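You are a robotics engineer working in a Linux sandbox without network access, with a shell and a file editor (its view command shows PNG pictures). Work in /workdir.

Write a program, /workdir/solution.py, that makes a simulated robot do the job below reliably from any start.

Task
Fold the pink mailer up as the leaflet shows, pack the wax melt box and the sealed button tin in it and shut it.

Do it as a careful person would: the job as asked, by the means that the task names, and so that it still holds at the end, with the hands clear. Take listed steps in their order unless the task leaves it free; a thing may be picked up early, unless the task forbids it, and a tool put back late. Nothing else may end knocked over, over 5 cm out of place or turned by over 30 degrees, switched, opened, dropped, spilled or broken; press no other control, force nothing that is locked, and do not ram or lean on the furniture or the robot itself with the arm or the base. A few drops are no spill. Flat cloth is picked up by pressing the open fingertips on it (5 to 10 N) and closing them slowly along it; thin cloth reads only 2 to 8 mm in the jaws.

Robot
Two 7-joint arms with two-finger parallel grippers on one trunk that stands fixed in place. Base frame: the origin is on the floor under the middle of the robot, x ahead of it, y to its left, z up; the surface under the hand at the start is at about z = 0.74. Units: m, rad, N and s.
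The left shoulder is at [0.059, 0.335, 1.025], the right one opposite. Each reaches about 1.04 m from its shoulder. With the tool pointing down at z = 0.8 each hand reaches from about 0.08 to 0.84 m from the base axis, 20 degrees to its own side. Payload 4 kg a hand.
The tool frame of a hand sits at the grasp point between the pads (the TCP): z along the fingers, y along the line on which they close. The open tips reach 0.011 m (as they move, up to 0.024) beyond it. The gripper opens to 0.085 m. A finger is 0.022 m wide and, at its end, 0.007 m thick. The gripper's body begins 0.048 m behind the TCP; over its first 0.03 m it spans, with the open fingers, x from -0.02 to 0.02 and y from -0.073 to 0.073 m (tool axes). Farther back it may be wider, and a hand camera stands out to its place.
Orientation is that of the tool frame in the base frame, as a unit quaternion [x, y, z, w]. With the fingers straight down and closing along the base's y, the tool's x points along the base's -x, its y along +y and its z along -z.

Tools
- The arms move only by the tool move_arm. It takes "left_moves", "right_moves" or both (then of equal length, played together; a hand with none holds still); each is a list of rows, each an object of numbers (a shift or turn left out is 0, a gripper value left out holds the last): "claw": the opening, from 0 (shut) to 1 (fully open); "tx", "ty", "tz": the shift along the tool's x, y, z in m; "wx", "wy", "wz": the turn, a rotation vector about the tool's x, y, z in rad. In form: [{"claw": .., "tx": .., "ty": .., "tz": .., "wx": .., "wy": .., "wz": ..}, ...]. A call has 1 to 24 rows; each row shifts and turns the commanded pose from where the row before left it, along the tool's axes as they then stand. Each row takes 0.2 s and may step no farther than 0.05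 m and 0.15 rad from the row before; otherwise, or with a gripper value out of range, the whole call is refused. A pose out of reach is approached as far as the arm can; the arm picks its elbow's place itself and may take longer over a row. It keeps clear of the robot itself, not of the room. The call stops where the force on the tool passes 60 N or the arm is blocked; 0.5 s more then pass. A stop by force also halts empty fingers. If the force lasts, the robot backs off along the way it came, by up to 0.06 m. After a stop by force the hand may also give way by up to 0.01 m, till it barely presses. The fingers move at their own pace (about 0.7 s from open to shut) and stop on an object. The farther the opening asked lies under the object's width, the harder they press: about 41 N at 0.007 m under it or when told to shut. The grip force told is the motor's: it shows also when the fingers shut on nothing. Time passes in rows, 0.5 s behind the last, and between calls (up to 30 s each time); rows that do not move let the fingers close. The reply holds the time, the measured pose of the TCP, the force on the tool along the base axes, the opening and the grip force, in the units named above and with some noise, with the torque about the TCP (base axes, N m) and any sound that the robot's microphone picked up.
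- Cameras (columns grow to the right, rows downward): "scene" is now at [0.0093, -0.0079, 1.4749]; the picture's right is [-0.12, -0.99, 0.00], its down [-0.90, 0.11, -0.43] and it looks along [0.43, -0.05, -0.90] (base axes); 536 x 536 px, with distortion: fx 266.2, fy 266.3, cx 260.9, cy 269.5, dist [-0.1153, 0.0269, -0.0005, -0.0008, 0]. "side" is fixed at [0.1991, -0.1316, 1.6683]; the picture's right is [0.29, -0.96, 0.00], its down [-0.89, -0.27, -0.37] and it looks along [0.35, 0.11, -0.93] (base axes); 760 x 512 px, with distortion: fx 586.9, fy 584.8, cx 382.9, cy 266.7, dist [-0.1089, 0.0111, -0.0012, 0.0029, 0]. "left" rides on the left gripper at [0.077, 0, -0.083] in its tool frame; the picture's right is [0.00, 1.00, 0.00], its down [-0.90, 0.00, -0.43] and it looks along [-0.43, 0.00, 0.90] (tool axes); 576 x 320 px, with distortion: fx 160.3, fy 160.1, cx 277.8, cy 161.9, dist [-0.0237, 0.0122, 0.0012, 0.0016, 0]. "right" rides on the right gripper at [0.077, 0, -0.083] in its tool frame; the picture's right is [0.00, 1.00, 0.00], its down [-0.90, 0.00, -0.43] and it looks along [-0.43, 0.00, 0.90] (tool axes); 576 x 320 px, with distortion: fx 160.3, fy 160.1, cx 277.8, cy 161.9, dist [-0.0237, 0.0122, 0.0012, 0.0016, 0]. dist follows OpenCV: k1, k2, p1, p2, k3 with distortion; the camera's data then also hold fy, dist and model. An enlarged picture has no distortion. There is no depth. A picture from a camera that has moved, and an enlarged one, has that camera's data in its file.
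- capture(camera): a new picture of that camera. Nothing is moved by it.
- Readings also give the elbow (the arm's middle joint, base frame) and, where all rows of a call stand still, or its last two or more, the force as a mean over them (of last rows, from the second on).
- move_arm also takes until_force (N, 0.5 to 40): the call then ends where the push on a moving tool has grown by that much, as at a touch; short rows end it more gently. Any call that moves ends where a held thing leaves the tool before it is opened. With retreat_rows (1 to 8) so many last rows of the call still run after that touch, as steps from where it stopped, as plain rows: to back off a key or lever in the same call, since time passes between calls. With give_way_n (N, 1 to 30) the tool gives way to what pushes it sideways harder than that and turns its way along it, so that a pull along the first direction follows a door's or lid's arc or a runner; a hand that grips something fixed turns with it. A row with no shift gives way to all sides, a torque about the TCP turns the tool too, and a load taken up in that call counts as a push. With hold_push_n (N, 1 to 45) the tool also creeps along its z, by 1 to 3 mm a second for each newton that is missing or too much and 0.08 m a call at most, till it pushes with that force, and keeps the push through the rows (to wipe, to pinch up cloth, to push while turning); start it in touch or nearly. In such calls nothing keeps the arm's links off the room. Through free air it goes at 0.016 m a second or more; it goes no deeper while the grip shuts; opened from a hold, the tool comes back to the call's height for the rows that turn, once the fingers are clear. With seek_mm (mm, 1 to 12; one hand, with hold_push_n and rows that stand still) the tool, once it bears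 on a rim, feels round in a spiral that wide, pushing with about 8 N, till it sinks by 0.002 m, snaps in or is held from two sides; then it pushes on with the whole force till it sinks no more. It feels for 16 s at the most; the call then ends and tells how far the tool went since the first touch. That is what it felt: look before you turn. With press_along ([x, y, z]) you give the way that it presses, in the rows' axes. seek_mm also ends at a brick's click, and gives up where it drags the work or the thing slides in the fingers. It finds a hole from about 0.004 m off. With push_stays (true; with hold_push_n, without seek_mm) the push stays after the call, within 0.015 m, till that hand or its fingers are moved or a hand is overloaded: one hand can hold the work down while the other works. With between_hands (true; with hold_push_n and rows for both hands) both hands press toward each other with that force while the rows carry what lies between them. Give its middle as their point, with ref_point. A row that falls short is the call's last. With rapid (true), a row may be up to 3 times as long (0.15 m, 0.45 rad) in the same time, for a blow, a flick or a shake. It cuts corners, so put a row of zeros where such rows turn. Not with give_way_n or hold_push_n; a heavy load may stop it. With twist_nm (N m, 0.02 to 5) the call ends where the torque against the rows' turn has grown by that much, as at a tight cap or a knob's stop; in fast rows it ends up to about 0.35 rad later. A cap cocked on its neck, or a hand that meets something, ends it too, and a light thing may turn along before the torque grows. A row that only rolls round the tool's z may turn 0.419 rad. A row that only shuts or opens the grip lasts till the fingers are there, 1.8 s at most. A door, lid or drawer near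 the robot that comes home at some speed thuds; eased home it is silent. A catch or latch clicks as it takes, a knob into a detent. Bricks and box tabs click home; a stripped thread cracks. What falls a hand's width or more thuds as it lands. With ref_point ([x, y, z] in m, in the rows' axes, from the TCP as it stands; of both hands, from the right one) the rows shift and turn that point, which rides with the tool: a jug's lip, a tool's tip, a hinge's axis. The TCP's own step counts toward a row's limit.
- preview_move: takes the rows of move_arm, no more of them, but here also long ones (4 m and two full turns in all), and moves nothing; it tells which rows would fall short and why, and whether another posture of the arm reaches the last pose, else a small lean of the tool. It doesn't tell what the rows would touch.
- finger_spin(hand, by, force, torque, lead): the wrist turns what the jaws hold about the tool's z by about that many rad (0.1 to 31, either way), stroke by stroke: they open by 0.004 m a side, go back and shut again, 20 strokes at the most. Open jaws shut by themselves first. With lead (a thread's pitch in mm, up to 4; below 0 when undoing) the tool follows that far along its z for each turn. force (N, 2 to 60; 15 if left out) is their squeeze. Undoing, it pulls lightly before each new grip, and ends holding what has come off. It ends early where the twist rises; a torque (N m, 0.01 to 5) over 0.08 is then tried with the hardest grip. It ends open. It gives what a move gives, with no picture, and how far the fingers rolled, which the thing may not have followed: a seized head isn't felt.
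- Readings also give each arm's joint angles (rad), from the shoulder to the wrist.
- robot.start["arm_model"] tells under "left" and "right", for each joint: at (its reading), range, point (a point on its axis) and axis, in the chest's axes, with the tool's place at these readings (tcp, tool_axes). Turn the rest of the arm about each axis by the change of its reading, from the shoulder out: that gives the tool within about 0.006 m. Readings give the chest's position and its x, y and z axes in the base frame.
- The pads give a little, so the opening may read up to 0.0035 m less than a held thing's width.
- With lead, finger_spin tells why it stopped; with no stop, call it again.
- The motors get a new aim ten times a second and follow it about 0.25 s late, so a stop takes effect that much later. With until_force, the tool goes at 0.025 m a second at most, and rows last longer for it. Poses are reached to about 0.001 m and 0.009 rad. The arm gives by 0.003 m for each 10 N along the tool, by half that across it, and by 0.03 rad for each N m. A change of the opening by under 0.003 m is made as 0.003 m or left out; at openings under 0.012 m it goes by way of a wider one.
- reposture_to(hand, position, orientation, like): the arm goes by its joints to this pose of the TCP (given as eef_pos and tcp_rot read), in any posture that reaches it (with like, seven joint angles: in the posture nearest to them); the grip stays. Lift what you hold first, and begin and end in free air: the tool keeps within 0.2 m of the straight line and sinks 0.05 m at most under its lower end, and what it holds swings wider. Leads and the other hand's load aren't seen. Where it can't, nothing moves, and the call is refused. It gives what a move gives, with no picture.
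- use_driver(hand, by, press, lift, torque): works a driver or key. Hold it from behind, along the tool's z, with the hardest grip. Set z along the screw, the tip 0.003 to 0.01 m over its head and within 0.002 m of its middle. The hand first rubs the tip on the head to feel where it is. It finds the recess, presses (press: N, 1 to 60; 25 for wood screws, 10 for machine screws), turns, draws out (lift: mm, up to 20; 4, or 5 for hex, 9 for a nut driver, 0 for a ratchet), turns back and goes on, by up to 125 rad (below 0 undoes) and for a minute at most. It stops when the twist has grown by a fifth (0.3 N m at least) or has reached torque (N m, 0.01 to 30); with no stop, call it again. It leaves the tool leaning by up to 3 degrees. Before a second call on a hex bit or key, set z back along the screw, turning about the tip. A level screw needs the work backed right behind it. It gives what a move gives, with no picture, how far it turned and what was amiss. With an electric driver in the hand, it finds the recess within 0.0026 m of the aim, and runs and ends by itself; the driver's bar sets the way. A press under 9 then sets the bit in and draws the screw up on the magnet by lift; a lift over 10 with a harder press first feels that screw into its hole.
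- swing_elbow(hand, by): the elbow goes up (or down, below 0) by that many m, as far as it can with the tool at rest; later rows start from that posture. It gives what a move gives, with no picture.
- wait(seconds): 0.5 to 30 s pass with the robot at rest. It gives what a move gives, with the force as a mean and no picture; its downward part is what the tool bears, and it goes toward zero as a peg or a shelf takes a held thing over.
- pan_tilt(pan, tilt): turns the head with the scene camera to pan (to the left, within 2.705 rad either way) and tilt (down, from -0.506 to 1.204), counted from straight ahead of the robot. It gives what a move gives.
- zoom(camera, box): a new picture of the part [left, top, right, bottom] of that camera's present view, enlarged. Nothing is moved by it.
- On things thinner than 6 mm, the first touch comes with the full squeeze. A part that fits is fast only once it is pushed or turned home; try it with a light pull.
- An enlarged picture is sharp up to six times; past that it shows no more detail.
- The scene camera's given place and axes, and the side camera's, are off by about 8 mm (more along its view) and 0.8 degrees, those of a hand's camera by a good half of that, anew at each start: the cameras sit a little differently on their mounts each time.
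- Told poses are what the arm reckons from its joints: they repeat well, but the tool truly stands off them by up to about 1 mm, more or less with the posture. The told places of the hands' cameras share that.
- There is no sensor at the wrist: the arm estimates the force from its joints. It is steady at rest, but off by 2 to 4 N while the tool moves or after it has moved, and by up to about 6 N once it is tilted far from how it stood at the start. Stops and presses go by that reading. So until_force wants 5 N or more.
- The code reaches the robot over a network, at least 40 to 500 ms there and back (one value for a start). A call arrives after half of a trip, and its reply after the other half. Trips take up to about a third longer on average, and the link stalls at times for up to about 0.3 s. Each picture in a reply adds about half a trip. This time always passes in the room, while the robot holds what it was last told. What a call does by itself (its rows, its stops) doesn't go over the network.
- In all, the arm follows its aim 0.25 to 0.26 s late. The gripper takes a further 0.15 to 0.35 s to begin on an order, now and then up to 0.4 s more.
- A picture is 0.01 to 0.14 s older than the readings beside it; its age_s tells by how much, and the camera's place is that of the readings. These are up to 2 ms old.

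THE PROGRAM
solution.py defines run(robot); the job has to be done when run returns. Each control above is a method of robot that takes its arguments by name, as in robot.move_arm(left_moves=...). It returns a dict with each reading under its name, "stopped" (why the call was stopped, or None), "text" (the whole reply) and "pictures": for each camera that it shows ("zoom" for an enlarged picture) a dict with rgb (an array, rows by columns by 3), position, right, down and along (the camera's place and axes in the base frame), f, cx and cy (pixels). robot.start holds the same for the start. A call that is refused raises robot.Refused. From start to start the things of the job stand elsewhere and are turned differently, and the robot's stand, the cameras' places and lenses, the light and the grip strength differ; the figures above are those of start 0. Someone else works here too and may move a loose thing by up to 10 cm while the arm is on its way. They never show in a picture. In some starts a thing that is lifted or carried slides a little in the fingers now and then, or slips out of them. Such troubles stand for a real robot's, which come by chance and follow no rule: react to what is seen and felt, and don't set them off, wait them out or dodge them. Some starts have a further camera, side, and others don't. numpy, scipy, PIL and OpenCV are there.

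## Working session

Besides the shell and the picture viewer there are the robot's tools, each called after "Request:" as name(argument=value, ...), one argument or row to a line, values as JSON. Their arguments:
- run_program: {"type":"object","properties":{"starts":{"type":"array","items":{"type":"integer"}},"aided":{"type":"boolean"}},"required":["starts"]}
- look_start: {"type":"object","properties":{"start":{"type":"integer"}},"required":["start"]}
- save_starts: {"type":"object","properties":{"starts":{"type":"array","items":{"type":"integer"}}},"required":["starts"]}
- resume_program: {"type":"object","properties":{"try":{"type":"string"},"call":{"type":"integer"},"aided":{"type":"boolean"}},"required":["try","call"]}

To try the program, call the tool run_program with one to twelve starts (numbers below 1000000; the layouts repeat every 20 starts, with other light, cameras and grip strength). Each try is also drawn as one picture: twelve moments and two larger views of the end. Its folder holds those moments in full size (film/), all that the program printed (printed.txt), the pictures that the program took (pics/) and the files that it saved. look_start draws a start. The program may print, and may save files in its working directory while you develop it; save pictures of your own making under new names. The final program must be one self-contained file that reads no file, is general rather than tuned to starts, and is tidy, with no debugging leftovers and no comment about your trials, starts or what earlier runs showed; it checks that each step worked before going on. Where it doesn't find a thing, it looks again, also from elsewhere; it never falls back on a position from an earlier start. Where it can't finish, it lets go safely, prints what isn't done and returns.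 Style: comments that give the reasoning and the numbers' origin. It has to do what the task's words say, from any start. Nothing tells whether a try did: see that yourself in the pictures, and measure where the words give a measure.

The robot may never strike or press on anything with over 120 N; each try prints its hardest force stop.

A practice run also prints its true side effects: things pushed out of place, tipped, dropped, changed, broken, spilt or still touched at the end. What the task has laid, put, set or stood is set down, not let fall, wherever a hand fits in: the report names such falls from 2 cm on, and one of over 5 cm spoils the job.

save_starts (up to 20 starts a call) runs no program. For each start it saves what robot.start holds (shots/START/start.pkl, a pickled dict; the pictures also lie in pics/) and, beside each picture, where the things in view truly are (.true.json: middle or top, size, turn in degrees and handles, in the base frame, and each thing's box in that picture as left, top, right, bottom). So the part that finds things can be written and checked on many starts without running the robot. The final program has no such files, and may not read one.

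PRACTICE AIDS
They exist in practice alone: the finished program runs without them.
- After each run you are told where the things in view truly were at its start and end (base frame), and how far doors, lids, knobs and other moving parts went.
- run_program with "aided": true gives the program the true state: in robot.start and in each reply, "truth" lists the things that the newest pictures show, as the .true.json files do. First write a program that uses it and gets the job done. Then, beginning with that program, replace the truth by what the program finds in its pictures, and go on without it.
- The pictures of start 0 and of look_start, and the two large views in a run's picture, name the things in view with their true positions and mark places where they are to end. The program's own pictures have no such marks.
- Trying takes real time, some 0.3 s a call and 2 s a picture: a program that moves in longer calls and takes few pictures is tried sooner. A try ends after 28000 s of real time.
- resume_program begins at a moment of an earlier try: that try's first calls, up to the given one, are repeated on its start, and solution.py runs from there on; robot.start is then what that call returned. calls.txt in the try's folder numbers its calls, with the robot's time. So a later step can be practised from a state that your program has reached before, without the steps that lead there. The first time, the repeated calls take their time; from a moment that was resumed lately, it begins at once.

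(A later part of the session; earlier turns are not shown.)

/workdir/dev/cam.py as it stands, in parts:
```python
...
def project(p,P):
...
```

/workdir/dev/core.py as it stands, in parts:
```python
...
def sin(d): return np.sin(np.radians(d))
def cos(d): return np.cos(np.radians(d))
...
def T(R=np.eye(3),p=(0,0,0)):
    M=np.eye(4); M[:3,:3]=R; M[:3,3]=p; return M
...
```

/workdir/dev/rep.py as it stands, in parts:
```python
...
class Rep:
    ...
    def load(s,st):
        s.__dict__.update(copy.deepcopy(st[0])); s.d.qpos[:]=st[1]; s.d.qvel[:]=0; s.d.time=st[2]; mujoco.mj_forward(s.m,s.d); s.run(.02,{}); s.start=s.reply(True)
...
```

Request:
run_program(
  starts=[3,4,9,12,16,18],
  aided=true,
)

```text
start 3: the program ran to its end; ended at 105 s after 61 calls; force stops 0; side effects: none; picture: runs/033_start3/film.png
truly, at the start (base frame, m): pink mailer middle [0.534, -0.122, 0.741], turned -59.0 degrees; wax melt box middle [0.531, 0.214, 0.748], turned -172.0 degrees; pink mailer inside top [0.537, -0.12, 0.743], turned -59.0 degrees; sealed button tin middle [0.631, -0.386, 0.748], turned 19.0 degrees; pink mailer right front ear middle [0.52, -0.262, 0.741], turned to -0.0 degrees (shut 90.0, open 0.0); pink mailer right inner wall middle [0.635, -0.291, 0.741], turned to 0.0 degrees (shut 90.0, open 0.0); pink mailer right wall top middle [0.617, -0.261, 0.741], turned to 0.0 degrees (shut 90.0, open 0.0); pink mailer right outer wall middle [0.599, -0.23, 0.741], turned to -0.0 degrees (shut 90.0, open 0.0); pink mailer left inner wall middle [0.432, 0.047, 0.741], turned to 0.0 degrees (shut 90.0, open 0.0); pink mailer left back ear middle [0.547, 0.018, 0.741], turned to 0.0 degrees (shut 90.0, open 0.0); pink mailer left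 lid wing middle [0.623, 0.055, 0.741], turned to 0.0 degrees (shut 90.0, open 0.0); brass v letter middle [0.64, -0.577, 0.754], turned -90.0 degrees; pink mailer left wall top middle [0.45, 0.017, 0.741], turned to 0.0 degrees (shut 90.0, open 0.0); pink mailer left outer wall middle [0.469, -0.014, 0.741], turned to -0.0 degrees (shut 90.0, open 0.0); pink mailer front wall middle [0.461, -0.166, 0.741], turned to 0.0 degrees (shut 90.0, open 0.0); corrugated card layer middle [0.479, 0.362, 0.754], turned -90.0 degrees
truly, at the end (base frame, m): pink mailer middle [0.534, -0.122, 0.741], turned -59.0 degrees; wax melt box middle [0.53, 0.219, 0.748], turned -172.0 degrees; pink mailer inside top [0.537, -0.12, 0.743], turned -59.0 degrees; sealed button tin middle [0.632, -0.389, 0.748], turned 19.0 degrees; pink viola blotter middle [0.396, 0.362, 0.754], turned -90.0 degrees; corrugated card layer middle [0.479, 0.362, 0.754], turned -90.0 degrees; ribbed drying rack middle [0.521, 0.362, 0.746], turned -90.0 degrees; blue daisy blotter middle [0.562, 0.362, 0.754], turned -90.0 degrees; pink mailer right front ear middle [0.52, -0.262, 0.741], turned to -0.0 degrees (shut 90.0, open 0.0); pink mailer front wall middle [0.461, -0.166, 0.741], turned to 0.0 degrees (shut 90.0, open 0.0); flower press base middle [0.542, 0.57, 0.772], turned -90.0 degrees; corrugated card layer middle [0.645, 0.362, 0.754], turned -90.0 degrees; pink mailer right outer wall middle [0.599, -0.23, 0.741], turned to -0.0 degrees (shut 90.0, open 0.0); pink mailer right wall top middle [0.617, -0.261, 0.741], turned to 0.0 degrees (shut 90.0, open 0.0); pink mailer right inner wall middle [0.635, -0.291, 0.741], turned to 0.0 degrees (shut 90.0, open 0.0); brass wing nut middle [0.648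, 0.498, 0.757], turned -90.0 degrees
truly, parts that move: pink mailer right front ear turns from 90 (shut) to 0 (open) degrees: -0 at the start, -0 to -0 on the way, -0 at the end; pink mailer right inner wall turns from 90 (shut) to 0 (open) degrees: 0 at the start, 0 to 0 on the way, 0 at the end; pink mailer right wall top turns from 90 (shut) to 0 (open) degrees: 0 at the start, 0 to 0 on the way, 0 at the end; pink mailer right outer wall turns from 90 (shut) to 0 (open) degrees: -0 at the start, -0 to -0 on the way, -0 at the end; pink mailer left inner wall turns from 90 (shut) to 0 (open) degrees: 0 at the start, 0 to 0 on the way, 0 at the end; pink mailer left back ear turns from 90 (shut) to 0 (open) degrees: 0 at the start, 0 to 0 on the way, 0 at the end; pink mailer left lid wing turns from 90 (shut) to 0 (open) degrees: 0 at the start, 0 to 0 on the way, 0 at the end; pink mailer left wall top turns from 90 (shut) to 0 (open) degrees: 0 at the start, 0 to 0 on the way, 0 at the end
left [-0.675, 0.312, -0.976, 1.721, 0.267, 1.25, 2.782] [0.4296, 0.3001, 1.0204] 2.7 None
right [-0.653, 0.314, -0.955, 1.716, 0.267, 1.255, 2.779] [0.4299, -0.2996, 1.0199] 18.6 None
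wax melt box 0 0.0352 23.6
  carried 0.0352 23.9
wax melt box 1 0.0355 7.3
  carried 0.0355 7.5
sealed button tin 0 0.048 24.7
  carried 0.048 24.3
sealed button tin 1 0.048 19.2
  carried 0.048 20.5

start 4: the program ran to its end; ended at 102 s after 62 calls; force stops 0; side effects: none; picture: runs/033_start4/film.png
truly, at the start (base frame, m): pink mailer middle [0.476, 0.083, 0.741], turned -75.0 degrees; wax melt box middle [0.698, 0.323, 0.748], turned 172.0 degrees; pink mailer inside top [0.48, 0.084, 0.743], turned -75.0 degrees; sealed button tin middle [0.749, -0.236, 0.748], turned -143.0 degrees; pink mailer left inner wall middle [0.423, 0.273, 0.741], turned to 0.0 degrees (shut 90.0, open 0.0); corrugated card layer middle [0.479, 0.462, 0.754], turned -90.0 degrees; pink mailer left wall top middle [0.433, 0.239, 0.741], turned to 0.0 degrees (shut 90.0, open 0.0); ribbed drying rack middle [0.521, 0.462, 0.746], turned -90.0 degrees; blue daisy blotter middle [0.562, 0.462, 0.754], turned -90.0 degrees; pink mailer left back ear middle [0.526, 0.214, 0.741], turned to 0.0 degrees (shut 90.0, open 0.0); pink viola blotter middle [0.396, 0.462, 0.754], turned -90.0 degrees; pink mailer left outer wall middle [0.442, 0.204, 0.741], turned to -0.0 degrees (shut 90.0, open 0.0); brass k letter middle [0.64, -0.527, 0.754], turned -90.0 degrees; pink mailer left lid wing middle [0.61, 0.229, 0.741], turned to 0.0 degrees (shut 90.0, open 0.0); corrugated card layer middle [0.645, 0.462, 0.754], turned -90.0 degrees; brass v letter middle [0.64, -0.477, 0.754], turned -90.0 degrees
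truly, at the end (base frame, m): pink mailer middle [0.476, 0.083, 0.741], turned -75.0 degrees; wax melt box middle [0.762, 0.348, 0.748], turned 172.0 degrees; pink mailer inside top [0.48, 0.084, 0.743], turned -75.0 degrees; sealed button tin middle [0.749, -0.236, 0.748], turned -143.0 degrees; corrugated card layer middle [0.645, 0.462, 0.754], turned -90.0 degrees; pink mailer left lid wing middle [0.61, 0.229, 0.741], turned to 0.0 degrees (shut 90.0, open 0.0); pink mailer tuck flap middle [0.715, 0.149, 0.741], turned to -0.0 degrees (shut 90.0, open 0.0); blue daisy blotter middle [0.562, 0.462, 0.754], turned -90.0 degrees; pink mailer lid middle [0.638, 0.128, 0.741], turned to -0.0 degrees (shut 90.0, open 0.0); ribbed drying rack middle [0.521, 0.462, 0.746], turned -90.0 degrees; mailer leaflet middle [0.904, 0.088, 0.873], turned -94.0 degrees; pink mailer left back ear middle [0.526, 0.214, 0.741], turned to 0.0 degrees (shut 90.0, open 0.0); brass wing nut middle [0.648, 0.598, 0.757], turned -90.0 degrees; corrugated card layer middle [0.479, 0.462, 0.754], turned -90.0 degrees; flower press leaflet middle [0.809, 0.67, 0.873], turned -90.0 degrees; brass diamond ornament middle [0.706, -0.477, 0.754], turned -90.0 degrees
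truly, parts that move: pink mailer left inner wall turns from 90 (shut) to 0 (open) degrees: 0 at the start, 0 to 0 on the way, 0 at the end; pink mailer left wall top turns from 90 (shut) to 0 (open) degrees: 0 at the start, 0 to 0 on the way, 0 at the end; pink mailer left back ear turns from 90 (shut) to 0 (open) degrees: 0 at the start, 0 to 0 on the way, 0 at the end; pink mailer left outer wall turns from 90 (shut) to 0 (open) degrees: -0 at the start, -0 to -0 on the way, -0 at the end; pink mailer left lid wing turns from 90 (shut) to 0 (open) degrees: 0 at the start, 0 to 0 on the way, 0 at the end; pink mailer left front ear turns from 90 (shut) to 0 (open) degrees: -0 at the start, -0 to -0 on the way, -0 at the end; pink mailer right inner wall turns from 90 (shut) to 0 (open) degrees: 0 at the start, 0 to 0 on the way, 0 at the end; pink mailer back wall turns from 90 (shut) to 0 (open) degrees: -0 at the start, -0 to -0 on the way, -0 at the end
left [-0.667, 0.307, -0.963, 1.723, 0.264, 1.246, 2.78] [0.4297, 0.3001, 1.0202] 8.2 None
right [-0.672, 0.319, -0.984, 1.719, 0.278, 1.253, 2.765] [0.4302, -0.2998, 1.02] 23.6 None
MOVED wax melt box [-323.  268.    8.] [-350.  319.    8.]
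wax melt box 0 0.0351 24.2
  carried 0.0351 24.8
  >> left hand out of reach, approached as far as the arm can: row 4 (row 4: joint 7 at its end (1 is at the shoulder); short by 0.004 m and 0.0 rad)
  >> left hand out of reach, approached as far as the arm can: row 1 (row 1: joint 7 at its end (1 is at the shoulder); short by 0.042 m and 0.017 rad)
wax melt box 1 0.0333 0.0
  carried 0.0333 0.0
  >> left hand out of reach, approached as far as the arm can: row 4 (row 4: joint 7 at its end (1 is at the shoulder); short by 0.028 m and 0.0 rad)
  >> right hand out of reach, approached as far as the arm can: row 10 (row 10: joint 4 at its end (1 is at the shoulder); short by 0.022 m and 0.0 rad)
sealed button tin 0 0.0416 0.1
  carried 0.0416 0.1
  >> right hand out of reach, approached as far as the arm can: row 4 (row 4: joint 4 at its end (1 is at the shoulder); short by 0.035 m and 0.0 rad)
  >> right hand out of reach, approached as far as the arm can: row 1 (row 1: joint 4 at its end (1 is at the shoulder); short by 0.04 m and 0.0 rad)
sealed button tin 1 0.0447 0.1
  carried 0.0447 0.1
  >> right hand out of reach, approached as far as the arm can: row 4 (row 4: joint 4 at its end (1 is at the shoulder); short by 0.035 m and 0.0 rad)

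start 9: the program ran to its end; ended at 84 s after 62 calls; force stops 0; side effects: none; picture: runs/033_start9/film.png
truly, at the start (base frame, m): pink mailer middle [0.468, -0.027, 0.741], turned 39.0 degrees; wax melt box middle [0.608, 0.234, 0.748], turned 159.0 degrees; pink mailer inside top [0.465, -0.024, 0.743], turned 39.0 degrees; sealed button tin middle [0.584, -0.243, 0.748], turned -40.0 degrees; pink mailer right lid wing middle [0.443, 0.17, 0.741], turned to 0.0 degrees (shut 90.0, open 0.0); pink mailer right back ear middle [0.503, 0.109, 0.741], turned to 0.0 degrees (shut 90.0, open 0.0); pink mailer left front ear middle [0.433, -0.163, 0.741], turned to -0.0 degrees (shut 90.0, open 0.0); pink mailer front wall middle [0.522, -0.093, 0.741], turned to 0.0 degrees (shut 90.0, open 0.0); pink mailer right wall top middle [0.593, 0.076, 0.741], turned to 0.0 degrees (shut 90.0, open 0.0); pink mailer right inner wall middle [0.621, 0.098, 0.741], turned to 0.0 degrees (shut 90.0, open 0.0); pink mailer right outer wall middle [0.566, 0.053, 0.741], turned to -0.0 degrees (shut 90.0, open 0.0); pink mailer lid middle [0.361, 0.103, 0.741], turned to -0.0 degrees (shut 90.0, open 0.0); pink mailer tuck flap middle [0.311, 0.165, 0.741], turned to -0.0 degrees (shut 90.0, open 0.0); pink mailer left outer wall middle [0.37, -0.107, 0.741], turned to -0.0 degrees (shut 90.0, open 0.0); pink mailer back wall middle [0.414, 0.039, 0.741], turned to -0.0 degrees (shut 90.0, open 0.0); pink mailer left wall top middle [0.343, -0.13, 0.741], turned to 0.0 degrees (shut 90.0, open 0.0)
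truly, at the end (base frame, m): pink mailer middle [0.468, -0.027, 0.741], turned 39.0 degrees; wax melt box middle [0.609, 0.236, 0.748], turned 159.0 degrees; pink mailer inside top [0.465, -0.024, 0.743], turned 39.0 degrees; sealed button tin middle [0.502, -0.264, 0.748], turned -46.0 degrees; corrugated card layer middle [0.379, 0.462, 0.754], turned -90.0 degrees; pink viola blotter middle [0.296, 0.462, 0.754], turned -90.0 degrees; ribbed drying rack middle [0.42, 0.462, 0.746], turned -90.0 degrees; blue daisy blotter middle [0.462, 0.462, 0.754], turned -90.0 degrees; corrugated card layer middle [0.545, 0.462, 0.754], turned -90.0 degrees; brass v letter middle [0.54, -0.477, 0.754], turned -90.0 degrees; brass k letter middle [0.54, -0.527, 0.754], turned -90.0 degrees; pink mailer right lid wing middle [0.443, 0.17, 0.741], turned to 0.0 degrees (shut 90.0, open 0.0); pink mailer tuck flap middle [0.311, 0.165, 0.741], turned to -0.0 degrees (shut 90.0, open 0.0); pink mailer left front ear middle [0.433, -0.163, 0.741], turned to -0.0 degrees (shut 90.0, open 0.0); pink mailer left inner wall middle [0.315, -0.152, 0.741], turned to 0.0 degrees (shut 90.0, open 0.0); brass diamond ornament middle [0.606, -0.477, 0.754], turned -90.0 degrees
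truly, parts that move: pink mailer right lid wing turns from 90 (shut) to 0 (open) degrees: 0 at the start, 0 to 0 on the way, 0 at the end; pink mailer right back ear turns from 90 (shut) to 0 (open) degrees: 0 at the start, 0 to 0 on the way, 0 at the end; pink mailer left front ear turns from 90 (shut) to 0 (open) degrees: -0 at the start, -0 to -0 on the way, -0 at the end; pink mailer front wall turns from 90 (shut) to 0 (open) degrees: 0 at the start, 0 to 0 on the way, 0 at the end; pink mailer right wall top turns from 90 (shut) to 0 (open) degrees: 0 at the start, 0 to 0 on the way, 0 at the end; pink mailer right inner wall turns from 90 (shut) to 0 (open) degrees: 0 at the start, 0 to 0 on the way, 0 at the end; pink mailer right outer wall turns from 90 (shut) to 0 (open) degrees: -0 at the start, -0 to -0 on the way, -0 at the end; pink mailer lid turns from 90 (shut) to 0 (open) degrees: -0 at the start, -0 to -0 on the way, -0 at the end
left [-0.667, 0.316, -0.972, 1.717, 0.272, 1.253, 2.773] [0.4299, 0.3, 1.0202] 1.9 None
right [-0.672, 0.312, -0.977, 1.723, 0.274, 1.25, 2.773] [0.4299, -0.3002, 1.0202] 3.8 None
wax melt box 0 0.0351 23.5
  carried 0.0351 23.3
wax melt box 1 0.0356 13.6
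  carried 0.0356 13.3
sealed button tin 0 0.0475 23.1
  carried 0.0475 22.9
sealed button tin 1 0.0475 16.7
  STOP stopped in row 7 (right hand): the held thing left the tool; the commanded pose is now the measured one
  carried 0.0435 0.1

start 12: the program ran to its end; ended at 110 s after 65 calls; force stops 0; side effects: none; picture: runs/033_start12/film.png
truly, at the start (base frame, m): pink mailer middle [0.364, -0.053, 0.741], turned -56.0 degrees; wax melt box middle [0.627, 0.231, 0.748], turned 97.0 degrees; pink mailer inside top [0.367, -0.051, 0.743], turned -56.0 degrees; sealed button tin middle [0.611, -0.244, 0.748], turned -10.0 degrees; pink mailer right inner wall middle [0.473, -0.217, 0.741], turned to 0.0 degrees (shut 90.0, open 0.0); pink mailer right wall top middle [0.454, -0.188, 0.741], turned to 0.0 degrees (shut 90.0, open 0.0); pink mailer right outer wall middle [0.434, -0.158, 0.741], turned to -0.0 degrees (shut 90.0, open 0.0); pink mailer right back ear middle [0.496, -0.101, 0.741], turned to 0.0 degrees (shut 90.0, open 0.0); pink mailer right front ear middle [0.357, -0.194, 0.741], turned to -0.0 degrees (shut 90.0, open 0.0); pink mailer right lid wing middle [0.563, -0.048, 0.741], turned to 0.0 degrees (shut 90.0, open 0.0); pink mailer left lid wing middle [0.445, 0.128, 0.741], turned to 0.0 degrees (shut 90.0, open 0.0); pink mailer back wall middle [0.435, -0.006, 0.741], turned to -0.0 degrees (shut 90.0, open 0.0); pink mailer left back ear middle [0.371, 0.087, 0.741], turned to 0.0 degrees (shut 90.0, open 0.0); pink mailer front wall middle [0.293, -0.1, 0.741], turned to -0.0 degrees (shut 90.0, open 0.0); pink mailer lid middle [0.504, 0.04, 0.741], turned to -0.0 degrees (shut 90.0, open 0.0);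 pink mailer tuck flap middle [0.57, 0.084, 0.741], turned to -0.0 degrees (shut 90.0, open 0.0)
truly, at the end (base frame, m): pink mailer middle [0.364, -0.053, 0.741], turned -56.0 degrees; wax melt box middle [0.63, 0.231, 0.748], turned 97.0 degrees; pink mailer inside top [0.367, -0.051, 0.743], turned -56.0 degrees; sealed button tin middle [0.611, -0.242, 0.748], turned -9.0 degrees; corrugated card layer middle [0.379, 0.362, 0.754], turned -90.0 degrees; pink viola blotter middle [0.296, 0.362, 0.754], turned -90.0 degrees; ribbed drying rack middle [0.421, 0.362, 0.746], turned -90.0 degrees; blue daisy blotter middle [0.462, 0.362, 0.754], turned -90.0 degrees; corrugated card layer middle [0.545, 0.362, 0.754], turned -90.0 degrees; pink mailer right front ear middle [0.357, -0.194, 0.741], turned to -0.0 degrees (shut 90.0, open 0.0); pink mailer right inner wall middle [0.473, -0.217, 0.741], turned to 0.0 degrees (shut 90.0, open 0.0); flower press base middle [0.442, 0.57, 0.772], turned -90.0 degrees; brass wing nut middle [0.548, 0.498, 0.757], turned -90.0 degrees; pink mailer right wall top middle [0.454, -0.188, 0.741], turned to 0.0 degrees (shut 90.0, open 0.0); pink mailer right outer wall middle [0.434, -0.158, 0.741], turned to -0.0 degrees (shut 90.0, open 0.0); brass v letter middle [0.54, -0.577, 0.754], turned -90.0 degrees
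truly, parts that move: pink mailer right inner wall turns from 90 (shut) to 0 (open) degrees: 0 at the start, 0 to 0 on the way, 0 at the end; pink mailer right wall top turns from 90 (shut) to 0 (open) degrees: 0 at the start, 0 to 0 on the way, 0 at the end; pink mailer right outer wall turns from 90 (shut) to 0 (open) degrees: -0 at the start, -0 to -0 on the way, -0 at the end; pink mailer right back ear turns from 90 (shut) to 0 (open) degrees: 0 at the start, 0 to 0 on the way, 0 at the end; pink mailer right front ear turns from 90 (shut) to 0 (open) degrees: -0 at the start, -0 to -0 on the way, -0 at the end; pink mailer right lid wing turns from 90 (shut) to 0 (open) degrees: 0 at the start, 0 to 0 on the way, 0 at the end; pink mailer left lid wing turns from 90 (shut) to 0 (open) degrees: 0 at the start, 0 to 0 on the way, 0 at the end; pink mailer back wall turns from 90 (shut) to 0 (open) degrees: -0 at the start, -0 to -0 on the way, -0 at the end
left [-0.665, 0.318, -0.969, 1.717, 0.271, 1.253, 2.779] [0.4304, 0.2999, 1.0197] 2.9 None
right [-0.672, 0.314, -0.977, 1.723, 0.274, 1.248, 2.77] [0.4299, -0.3003, 1.0198] 4.6 None
wax melt box 0 0.0356 12.8
  carried 0.0356 12.7
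wax melt box 1 0.0356 6.0
  carried 0.0356 6.1
sealed button tin 0 0.0472 19.0
  carried 0.0472 18.6
sealed button tin 1 0.0472 18.6
  carried 0.0472 17.9

start 16: the program ran to its end; ended at 131 s after 65 calls; force stops 0; side effects: none; picture: runs/033_start16/film.png
truly, at the start (base frame, m): pink mailer middle [0.39, 0.067, 0.741], turned -102.0 degrees; wax melt box middle [0.455, 0.369, 0.748], turned 107.0 degrees; pink mailer inside top [0.394, 0.066, 0.743], turned -102.0 degrees; sealed button tin middle [0.501, -0.154, 0.748], turned 51.0 degrees; pink mailer right lid wing middle [0.532, -0.072, 0.741], turned to 0.0 degrees (shut 90.0, open 0.0); pink mailer right back ear middle [0.448, -0.061, 0.741], turned to 0.0 degrees (shut 90.0, open 0.0); pink mailer left inner wall middle [0.431, 0.26, 0.741], turned to 0.0 degrees (shut 90.0, open 0.0); corrugated card layer middle [0.545, 0.562, 0.754], turned -90.0 degrees; pink mailer left wall top middle [0.424, 0.226, 0.741], turned to 0.0 degrees (shut 90.0, open 0.0); pink mailer right inner wall middle [0.348, -0.125, 0.741], turned to 0.0 degrees (shut 90.0, open 0.0); pink mailer right wall top middle [0.356, -0.091, 0.741], turned to 0.0 degrees (shut 90.0, open 0.0); blue daisy blotter middle [0.462, 0.562, 0.754], turned -90.0 degrees; pink mailer right outer wall middle [0.363, -0.056, 0.741], turned to -0.0 degrees (shut 90.0, open 0.0); pink mailer lid middle [0.554, 0.032, 0.741], turned to -0.0 degrees (shut 90.0, open 0.0); pink mailer tuck flap middle [0.632, 0.015, 0.741], turned to -0.0 degrees (shut 90.0, open 0.0); pink mailer back wall middle [0.473, 0.049, 0.741], turned to -0.0 degrees (shut 90.0, open 0.0)
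truly, at the end (base frame, m): pink mailer middle [0.39, 0.067, 0.741], turned -102.0 degrees; wax melt box middle [0.455, 0.368, 0.748], turned 107.0 degrees; pink mailer inside top [0.394, 0.066, 0.743], turned -102.0 degrees; sealed button tin middle [0.501, -0.154, 0.748], turned 51.0 degrees; pink mailer left inner wall middle [0.431, 0.26, 0.741], turned to 0.0 degrees (shut 90.0, open 0.0); brass v letter middle [0.54, -0.377, 0.754], turned -90.0 degrees; brass k letter middle [0.54, -0.427, 0.754], turned -90.0 degrees; corrugated card layer middle [0.379, 0.562, 0.754], turned -90.0 degrees; pink mailer left wall top middle [0.424, 0.226, 0.741], turned to 0.0 degrees (shut 90.0, open 0.0); pink viola blotter middle [0.296, 0.562, 0.754], turned -90.0 degrees; ribbed drying rack middle [0.421, 0.562, 0.746], turned -90.0 degrees; blue daisy blotter middle [0.462, 0.562, 0.754], turned -90.0 degrees; pink mailer left front ear middle [0.332, 0.195, 0.741], turned to -0.0 degrees (shut 90.0, open 0.0); pink mailer left outer wall middle [0.416, 0.19, 0.741], turned to -0.0 degrees (shut 90.0, open 0.0); brass diamond ornament middle [0.606, -0.377, 0.754], turned -90.0 degrees; brass e letter middle [0.606, -0.427, 0.754], turned -90.0 degrees
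truly, parts that move: pink mailer right lid wing turns from 90 (shut) to 0 (open) degrees: 0 at the start, 0 to 0 on the way, 0 at the end; pink mailer right back ear turns from 90 (shut) to 0 (open) degrees: 0 at the start, 0 to 0 on the way, 0 at the end; pink mailer left inner wall turns from 90 (shut) to 0 (open) degrees: 0 at the start, 0 to 0 on the way, 0 at the end; pink mailer left wall top turns from 90 (shut) to 0 (open) degrees: 0 at the start, 0 to 0 on the way, 0 at the end; pink mailer right inner wall turns from 90 (shut) to 0 (open) degrees: 0 at the start, 0 to 0 on the way, 0 at the end; pink mailer right wall top turns from 90 (shut) to 0 (open) degrees: 0 at the start, 0 to 0 on the way, 0 at the end; pink mailer right outer wall turns from 90 (shut) to 0 (open) degrees: -0 at the start, -0 to -0 on the way, -0 at the end; pink mailer lid turns from 90 (shut) to 0 (open) degrees: -0 at the start, -0 to -0 on the way, -0 at the end
left [-0.665, 0.312, -0.967, 1.719, 0.269, 1.251, 2.78] [0.4302, 0.3004, 1.0203] 16.1 None
right [-0.665, 0.316, -0.97, 1.719, 0.274, 1.253, 2.773] [0.4297, -0.3, 1.02] 18.6 None
wax melt box 0 0.0356 13.3
  carried 0.0356 13.3
wax melt box 1 0.0356 6.6
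  carried 0.0356 6.7
sealed button tin 0 0.0475 18.2
  carried 0.0475 17.7
sealed button tin 1 0.0475 17.8
  carried 0.0475 17.3

start 18: the program ran to its end; ended at 115 s after 63 calls; force stops 0; side effects: none; picture: runs/033_start18/film.png
truly, at the start (base frame, m): pink mailer middle [0.457, 0.015, 0.741], turned -83.0 degrees; wax melt box middle [0.66, 0.242, 0.748], turned -19.0 degrees; pink mailer inside top [0.461, 0.015, 0.743], turned -83.0 degrees; sealed button tin middle [0.617, -0.223, 0.748], turned -36.0 degrees; pink mailer right inner wall middle [0.482, -0.181, 0.741], turned to 0.0 degrees (shut 90.0, open 0.0); pink mailer right wall top middle [0.477, -0.146, 0.741], turned to 0.0 degrees (shut 90.0, open 0.0); pink mailer right outer wall middle [0.473, -0.11, 0.741], turned to -0.0 degrees (shut 90.0, open 0.0); pink mailer right back ear middle [0.554, -0.087, 0.741], turned to 0.0 degrees (shut 90.0, open 0.0); pink mailer left inner wall middle [0.432, 0.21, 0.741], turned to 0.0 degrees (shut 90.0, open 0.0); pink mailer left wall top middle [0.436, 0.175, 0.741], turned to 0.0 degrees (shut 90.0, open 0.0); pink mailer left outer wall middle [0.441, 0.139, 0.741], turned to -0.0 degrees (shut 90.0, open 0.0); pink mailer right front ear middle [0.388, -0.108, 0.741], turned to -0.0 degrees (shut 90.0, open 0.0); pink mailer left back ear middle [0.525, 0.137, 0.741], turned to 0.0 degrees (shut 90.0, open 0.0); pink mailer right lid wing middle [0.637, -0.069, 0.741], turned to 0.0 degrees (shut 90.0, open 0.0); blue daisy blotter middle [0.512, 0.412, 0.754], turned -90.0 degrees; corrugated card layer middle [0.429, 0.412, 0.754], turned -90.0 degrees
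truly, at the end (base frame, m): pink mailer middle [0.457, 0.015, 0.741], turned -83.0 degrees; wax melt box middle [0.725, 0.222, 0.748], turned -19.0 degrees; pink mailer inside top [0.461, 0.015, 0.743], turned -83.0 degrees; sealed button tin middle [0.619, -0.227, 0.748], turned -28.0 degrees; mailer leaflet middle [0.874, 0.041, 0.873], turned -105.0 degrees; pink mailer left lid wing middle [0.61, 0.141, 0.741], turned to 0.0 degrees (shut 90.0, open 0.0); pink mailer tuck flap middle [0.703, 0.046, 0.741], turned to -0.0 degrees (shut 90.0, open 0.0); pink mailer lid middle [0.624, 0.036, 0.741], turned to -0.0 degrees (shut 90.0, open 0.0); pink mailer left back ear middle [0.525, 0.137, 0.741], turned to 0.0 degrees (shut 90.0, open 0.0); corrugated card layer middle [0.595, 0.412, 0.754], turned -90.0 degrees; pink mailer back wall middle [0.541, 0.025, 0.741], turned to -0.0 degrees (shut 90.0, open 0.0); blue daisy blotter middle [0.512, 0.412, 0.754], turned -90.0 degrees; pink mailer right inner wall middle [0.482, -0.181, 0.741], turned to 0.0 degrees (shut 90.0, open 0.0); pink mailer left wall top middle [0.436, 0.175, 0.741], turned to 0.0 degrees (shut 90.0, open 0.0); pink mailer left inner wall middle [0.432, 0.21, 0.741], turned to 0.0 degrees (shut 90.0, open 0.0); pink mailer left outer wall middle [0.441, 0.139, 0.741], turned to -0.0 degrees (shut 90.0, open 0.0)
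truly, parts that move: pink mailer right inner wall turns from 90 (shut) to 0 (open) degrees: 0 at the start, 0 to 0 on the way, 0 at the end; pink mailer right wall top turns from 90 (shut) to 0 (open) degrees: 0 at the start, 0 to 0 on the way, 0 at the end; pink mailer right outer wall turns from 90 (shut) to 0 (open) degrees: -0 at the start, -0 to -0 on the way, -0 at the end; pink mailer right back ear turns from 90 (shut) to 0 (open) degrees: 0 at the start, 0 to 0 on the way, 0 at the end; pink mailer left inner wall turns from 90 (shut) to 0 (open) degrees: 0 at the start, 0 to 0 on the way, 0 at the end; pink mailer left wall top turns from 90 (shut) to 0 (open) degrees: 0 at the start, 0 to 0 on the way, 0 at the end; pink mailer left outer wall turns from 90 (shut) to 0 (open) degrees: -0 at the start, -0 to -0 on the way, -0 at the end; pink mailer right front ear turns from 90 (shut) to 0 (open) degrees: -0 at the start, -0 to -0 on the way, -0 at the end
left [-0.675, 0.318, -0.984, 1.723, 0.278, 1.25, 2.77] [0.4297, 0.3, 1.02] 1.6 None
right [-0.677, 0.314, -0.977, 1.723, 0.269, 1.248, 2.78] [0.4299, -0.3004, 1.0199] 4.2 None
MOVED wax melt box [-242.  230.    8.] [-220.  294.    8.]
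wax melt box 0 0.0352 21.0
  carried 0.0352 21.5
  >> left hand out of reach, approached as far as the arm can: row 6 (row 6: joint 7 at its end (1 is at the shoulder); short by 0.032 m and 0.017 rad)
  >> left hand out of reach, approached as far as the arm can: row 1 (row 1: joint 7 at its end (1 is at the shoulder); short by 0.04 m and 0.035 rad)
wax melt box 1 0.0333 0.0
  carried 0.0333 0.0
  >> left hand out of reach, approached as far as the arm can: row 4 (row 4: joint 7 at its end (1 is at the shoulder); short by 0.031 m and 0.0 rad)
sealed button tin 0 0.0477 19.8
  STOP stopped in row 4 (right hand): the held thing left the tool; the commanded pose is now the measured one
  carried 0.0422 0.1
sealed button tin 1 0.0474 17.0
  carried 0.0474 16.8
```

```bash
cd /workdir; python3 - <<'P'
import pickle,cv2,numpy as np
rows=[]
for s in(9,12,18):
    D=pickle.load(open(f'runs/033_start{s}/data.pkl','rb')); ims=[]
    for tag,cam,r in D:
        p=list(r['pictures'].values())[0]
        if s==9 and tag in('zoom','scene','view0'): print(tag,list(r['pictures']),{k:(v.shape if k=='rgb' else v) for k,v in p.items()})
        if tag in('zoom',) or (tag.startswith('view') and cam=='right'): im=p['rgb']; ims.append(cv2.resize(im,(im.shape[1]*320//im.shape[0],320),interpolation=cv2.INTER_AREA))
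    rows.append(np.hstack(ims))
D=pickle.load(open(f'runs/033_start12/data.pkl','rb')); h=[cv2.resize(list(r['pictures'].values())[0]['rgb'],(368,204),interpolation=cv2.INTER_AREA) for t,c,r in D if t.startswith('hover')]
rows.append(np.hstack([h[0],h[1],h[4],h[5]]))
cv2.imwrite('dev/v.png',np.vstack(rows)[:,:,::-1])
P
```

```text
scene ['scene'] {'position': array([1.1500e-02, 1.0000e-04, 1.4765e+00]), 'right': array([ 2.e-04, -1.e+00,  1.e-04]), 'down': array([-8.917e-01, -2.000e-04, -4.526e-01]), 'along': array([ 0.4526,  0.    , -0.8917]), 'f': 263.7, 'cx': 260.9, 'cy': 269.5, 'fy': 263.8, 'dist': array([-0.1153,  0.0269, -0.0005, -0.0008,  0.    ]), 'model': 'radial', 'age_s': 0.116, 'rgb': (536, 536, 3)}
zoom ['zoom'] {'position': array([1.1800e-02, 1.0000e-04, 1.4765e+00]), 'right': array([ 2.e-04, -1.e+00,  0.e+00]), 'down': array([-8.918e-01, -2.000e-04, -4.524e-01]), 'along': array([ 4.524e-01,  1.000e-04, -8.918e-01]), 'f': 487.3, 'cx': 258.7, 'cy': 318.6, 'age_s': 0.129, 'rgb': (536, 536, 3)}
view0 ['left'] {'position': array([0.4511, 0.0849, 1.0464]), 'right': array([-0.0016,  1.    , -0.0038]), 'down': array([0.9019, 0.0031, 0.4318]), 'along': array([ 0.4318, -0.0027, -0.9019]), 'f': 160.3, 'cx': 277.8, 'cy': 161.9, 'fy': 160.1, 'dist': array([-0.0237,  0.0122,  0.0012,  0.0016,  0.    ]), 'model': 'radial', 'age_s': 0.126, 'rgb': (320, 576, 3)}
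view0 ['right'] {'position': array([ 0.4512, -0.1354,  1.0453]), 'right': array([ 0.0022,  1.    , -0.006 ]), 'down': array([9.062e-01, 5.000e-04, 4.229e-01]), 'along': array([ 0.423 , -0.0063, -0.9062]), 'f': 160.3, 'cx': 277.8, 'cy': 161.9, 'fy': 160.1, 'dist': array([-0.0237,  0.0122,  0.0012,  0.0016,  0.    ]), 'model': 'radial', 'age_s': 0.116, 'rgb': (320, 576, 3)}
```

View /workdir/dev/v.png

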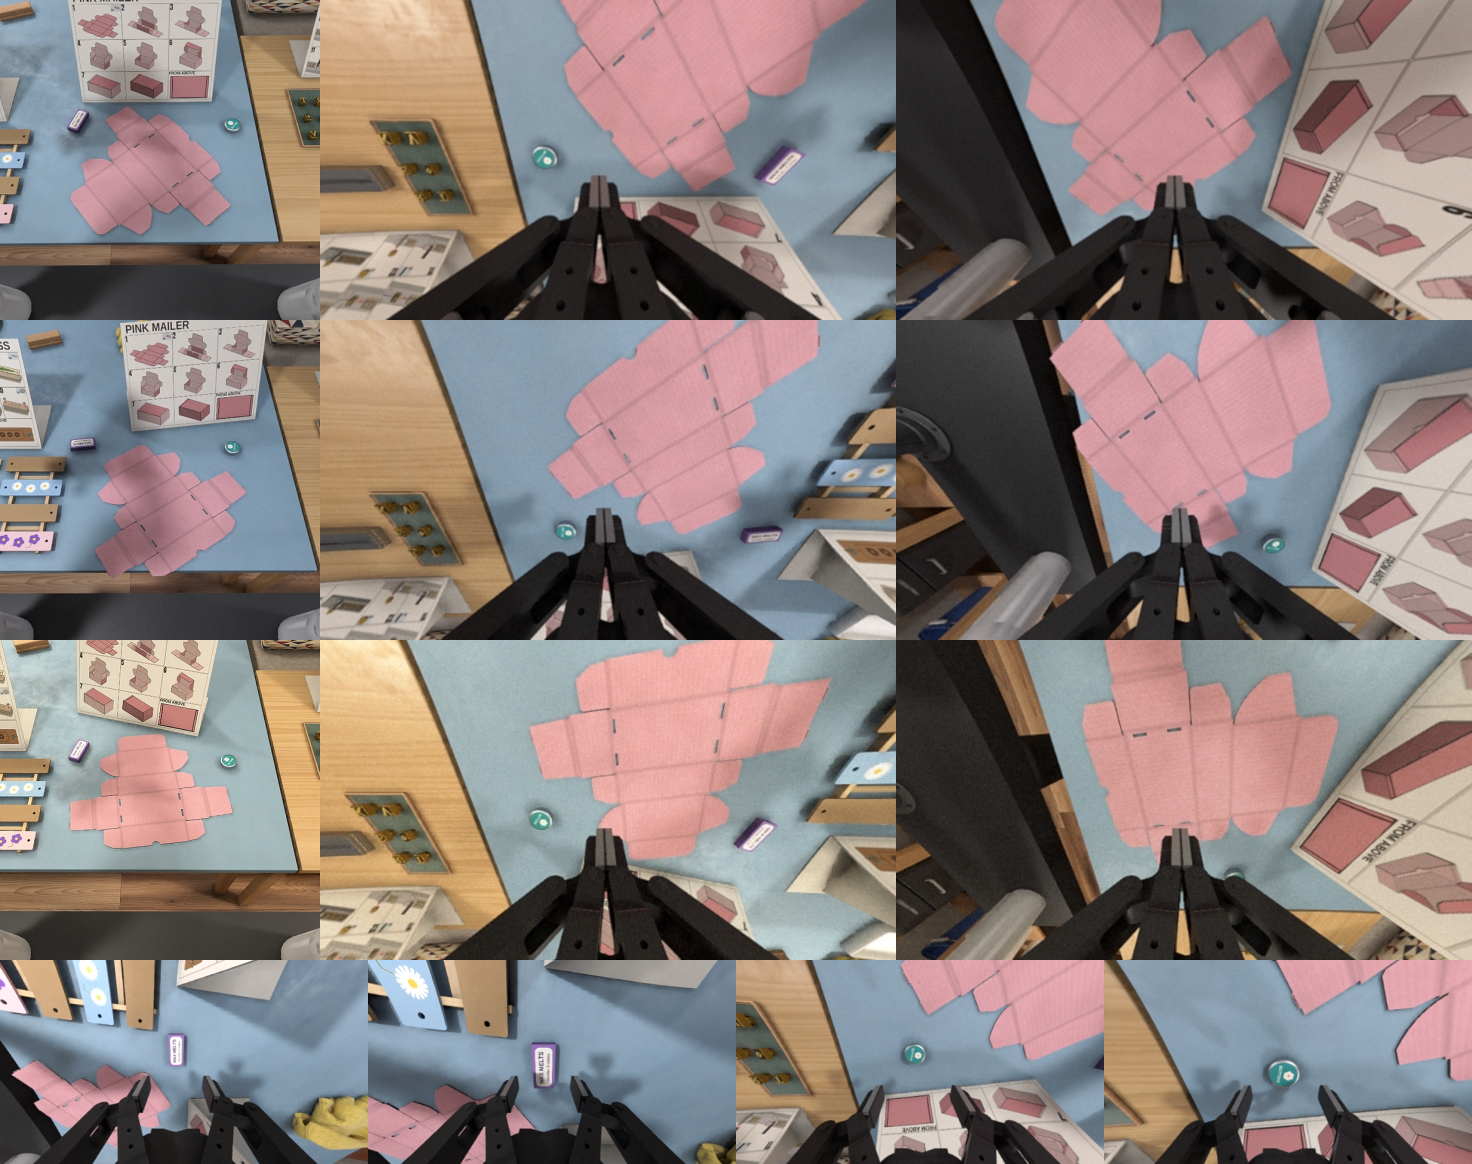

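```bash
cd /workdir; cat > dev/col.py <<'P'
import pickle,cv2,numpy as np,json,glob,sys
sys.path.insert(0,'dev'); from cam import project
np.set_printoptions(precision=2,suppress=True,linewidth=200)
def stats(p,P):
    uv=project(p,P); im=cv2.blur(p['rgb'].astype('f4'),(2,2)); H,W=im.shape[:2]; ok=(uv[:,0]>1)&(uv[:,0]<W-2)&(uv[:,1]>1)&(uv[:,1]<H-2); c=im[uv[ok,1].round().astype(int),uv[ok,0].round().astype(int)]+4
    c=c[c.max(1)>45]
    if len(c)<5: return np.zeros(3)
    return np.r_[np.median(np.log(c[:,0]/c[:,1])),np.median(np.log(c[:,2]/c[:,1])),np.median(c.max(1))/255]
def loc(t,pts,z):
    a=np.radians(t['yaw']); R=np.array([[np.cos(a),-np.sin(a)],[np.sin(a),np.cos(a)]]); q=np.array(pts)/1000@R.T+t['centre'][:2]; return np.c_[q,np.full(len(q),z)]
g=[(x,y) for x in range(-70,71,10) for y in range(-90,250,10)]; ring=[(s*x,y) for s in(-1,1) for x in range(160,220,10) for y in(-75,-70,70,80,90)]
def row(p,T):
    m=T['pink mailer']; o=[stats(p,loc(m,g,.7427)),stats(p,loc(m,ring,.74))]
    if 'sealed button tin' in T: o.append(stats(p,loc(T['sealed button tin'],[(14*np.cos(a),14*np.sin(a)) for a in np.arange(0,6.3,.2)],.757)))
    if 'wax melt box' in T: o.append(stats(p,loc(T['wax melt box'],[(x,s*16.5) for x in range(-35,36,5) for s in(-1,1)],.755))); o.append(stats(p,loc(T['wax melt box'],[(x,s*9) for x in range(-28,29,4) for s in(-1,1)],.757)))
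    return o
for s in(3,4,9,12,16,18):
    D=pickle.load(open(f'runs/033_start{s}/data.pkl','rb')); T={t['name']:t for t in D[0][2]['truth']}
    for tag,cam,r in D[1:6]:
        if tag!='view1': print(s,cam[0],*row(list(r['pictures'].values())[0],T))
A=[]
for s in range(20):
    S=pickle.load(open(f'shots/{s}/start.pkl','rb')); j=json.load(open(glob.glob(f'shots/{s}/pics/*scene.true.json')[0])); j=j if isinstance(j,list) else [v for v in j.values() if isinstance(v,list)][0]; T={t['name']:t for t in j}
    for c in('scene','left','right'): A.append(np.r_[tuple(row(S['pictures'][c],T)[:2])])
A=np.array(A); A=A[(A!=0).all(1)]; print(A.min(0),A.max(0))
P
python3 dev/col.py
```

```text
3 s [0.28 0.01 0.91] [-0.18  0.07  0.69] [-0.48 -0.03  0.63] [-0.15  0.05  0.6 ] [0.   0.07 0.57]
3 l [0.26 0.02 0.82] [-0.2   0.07  0.66] [-0.32 -0.05  0.7 ] [0.08 0.28 0.75] [-0.    0.02  0.97]
3 r [0.29 0.01 0.94] [-0.17  0.07  0.77] [-0.41 -0.04  0.72] [ 0.05 -0.01  0.52] [ 0.04 -0.08  0.64]
4 s [ 0.32 -0.    0.74] [-0.14  0.05  0.65] [-0.23 -0.04  0.6 ] [-0.05  0.04  0.75] [-0.03  0.07  0.75]
4 l [ 0.35 -0.01  0.75] [-0.11  0.04  0.68] [-0.43 -0.07  0.57] [0.22 0.31 0.52] [0.05 0.02 0.92]
4 r [0.32 0.03 0.85] [-0.14  0.08  0.82] [-0.54 -0.03  0.6 ] [0.02 0.18 0.84] [0.03 0.04 0.99]
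9 s [0.3  0.06 0.74] [-0.16  0.11  0.57] [-0.2   0.11  0.56] [-0.1   0.12  0.35] [0.16 0.48 0.25]
9 l [0.35 0.04 0.68] [-0.11  0.09  0.56] [-0.62 -0.02  0.5 ] [0.1  0.33 0.57] [0.12 0.11 0.68]
9 r [0.33 0.03 0.86] [-0.12  0.08  0.56] [-0.52 -0.03  0.58] [0.08 0.19 0.62] [0.08 0.01 0.8 ]
12 s [0.32 0.08 0.67] [-0.17  0.13  0.67] [-0.33  0.03  0.55] [-0.07  0.13  0.65] [-0.02  0.09  0.65]
12 l [0.31 0.06 0.89] [-0.15  0.11  0.6 ] [-0.62  0.01  0.55] [0.11 0.25 0.69] [0.05 0.06 0.86]
12 r [0.31 0.05 0.86] [-0.14  0.1   0.72] [-0.37  0.    0.6 ] [0.17 0.43 0.3 ] [0.11 0.15 0.56]
16 s [0.3  0.03 0.98] [-0.13  0.08  0.77] [-0.36 -0.01  0.67] [-0.06  0.07  0.92] [-0.06  0.04  0.93]
16 l [0.32 0.01 0.89] [-0.13  0.06  0.85] [-0.69 -0.04  0.72] [0.14 0.3  0.81] [0.04 0.04 0.96]
16 r [0.26 0.02 0.88] [-0.12  0.07  0.77] [-0.42 -0.03  0.68] [-0.09  0.08  0.79] [0.06 0.11 0.76]
18 s [ 0.35 -0.05  0.89] [-0.11  0.01  0.75] [-0.75 -0.09  0.68] [-0.    0.04  0.78] [0.06 0.05 0.89]
18 l [ 0.32 -0.01  0.95] [-0.1   0.04  0.79] [-0.36 -0.04  0.75] [0.13 0.2  0.79] [0.05 0.04 0.98]
18 r [ 0.32 -0.04  0.94] [-0.11  0.01  0.72] [-0.34 -0.09  0.68] [0.03 0.09 0.68] [0.16 0.2  0.64]
[ 0.19 -0.07  0.68 -0.2  -0.02  0.43] [ 0.36  0.08  1.01 -0.07  0.14  0.96]
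```

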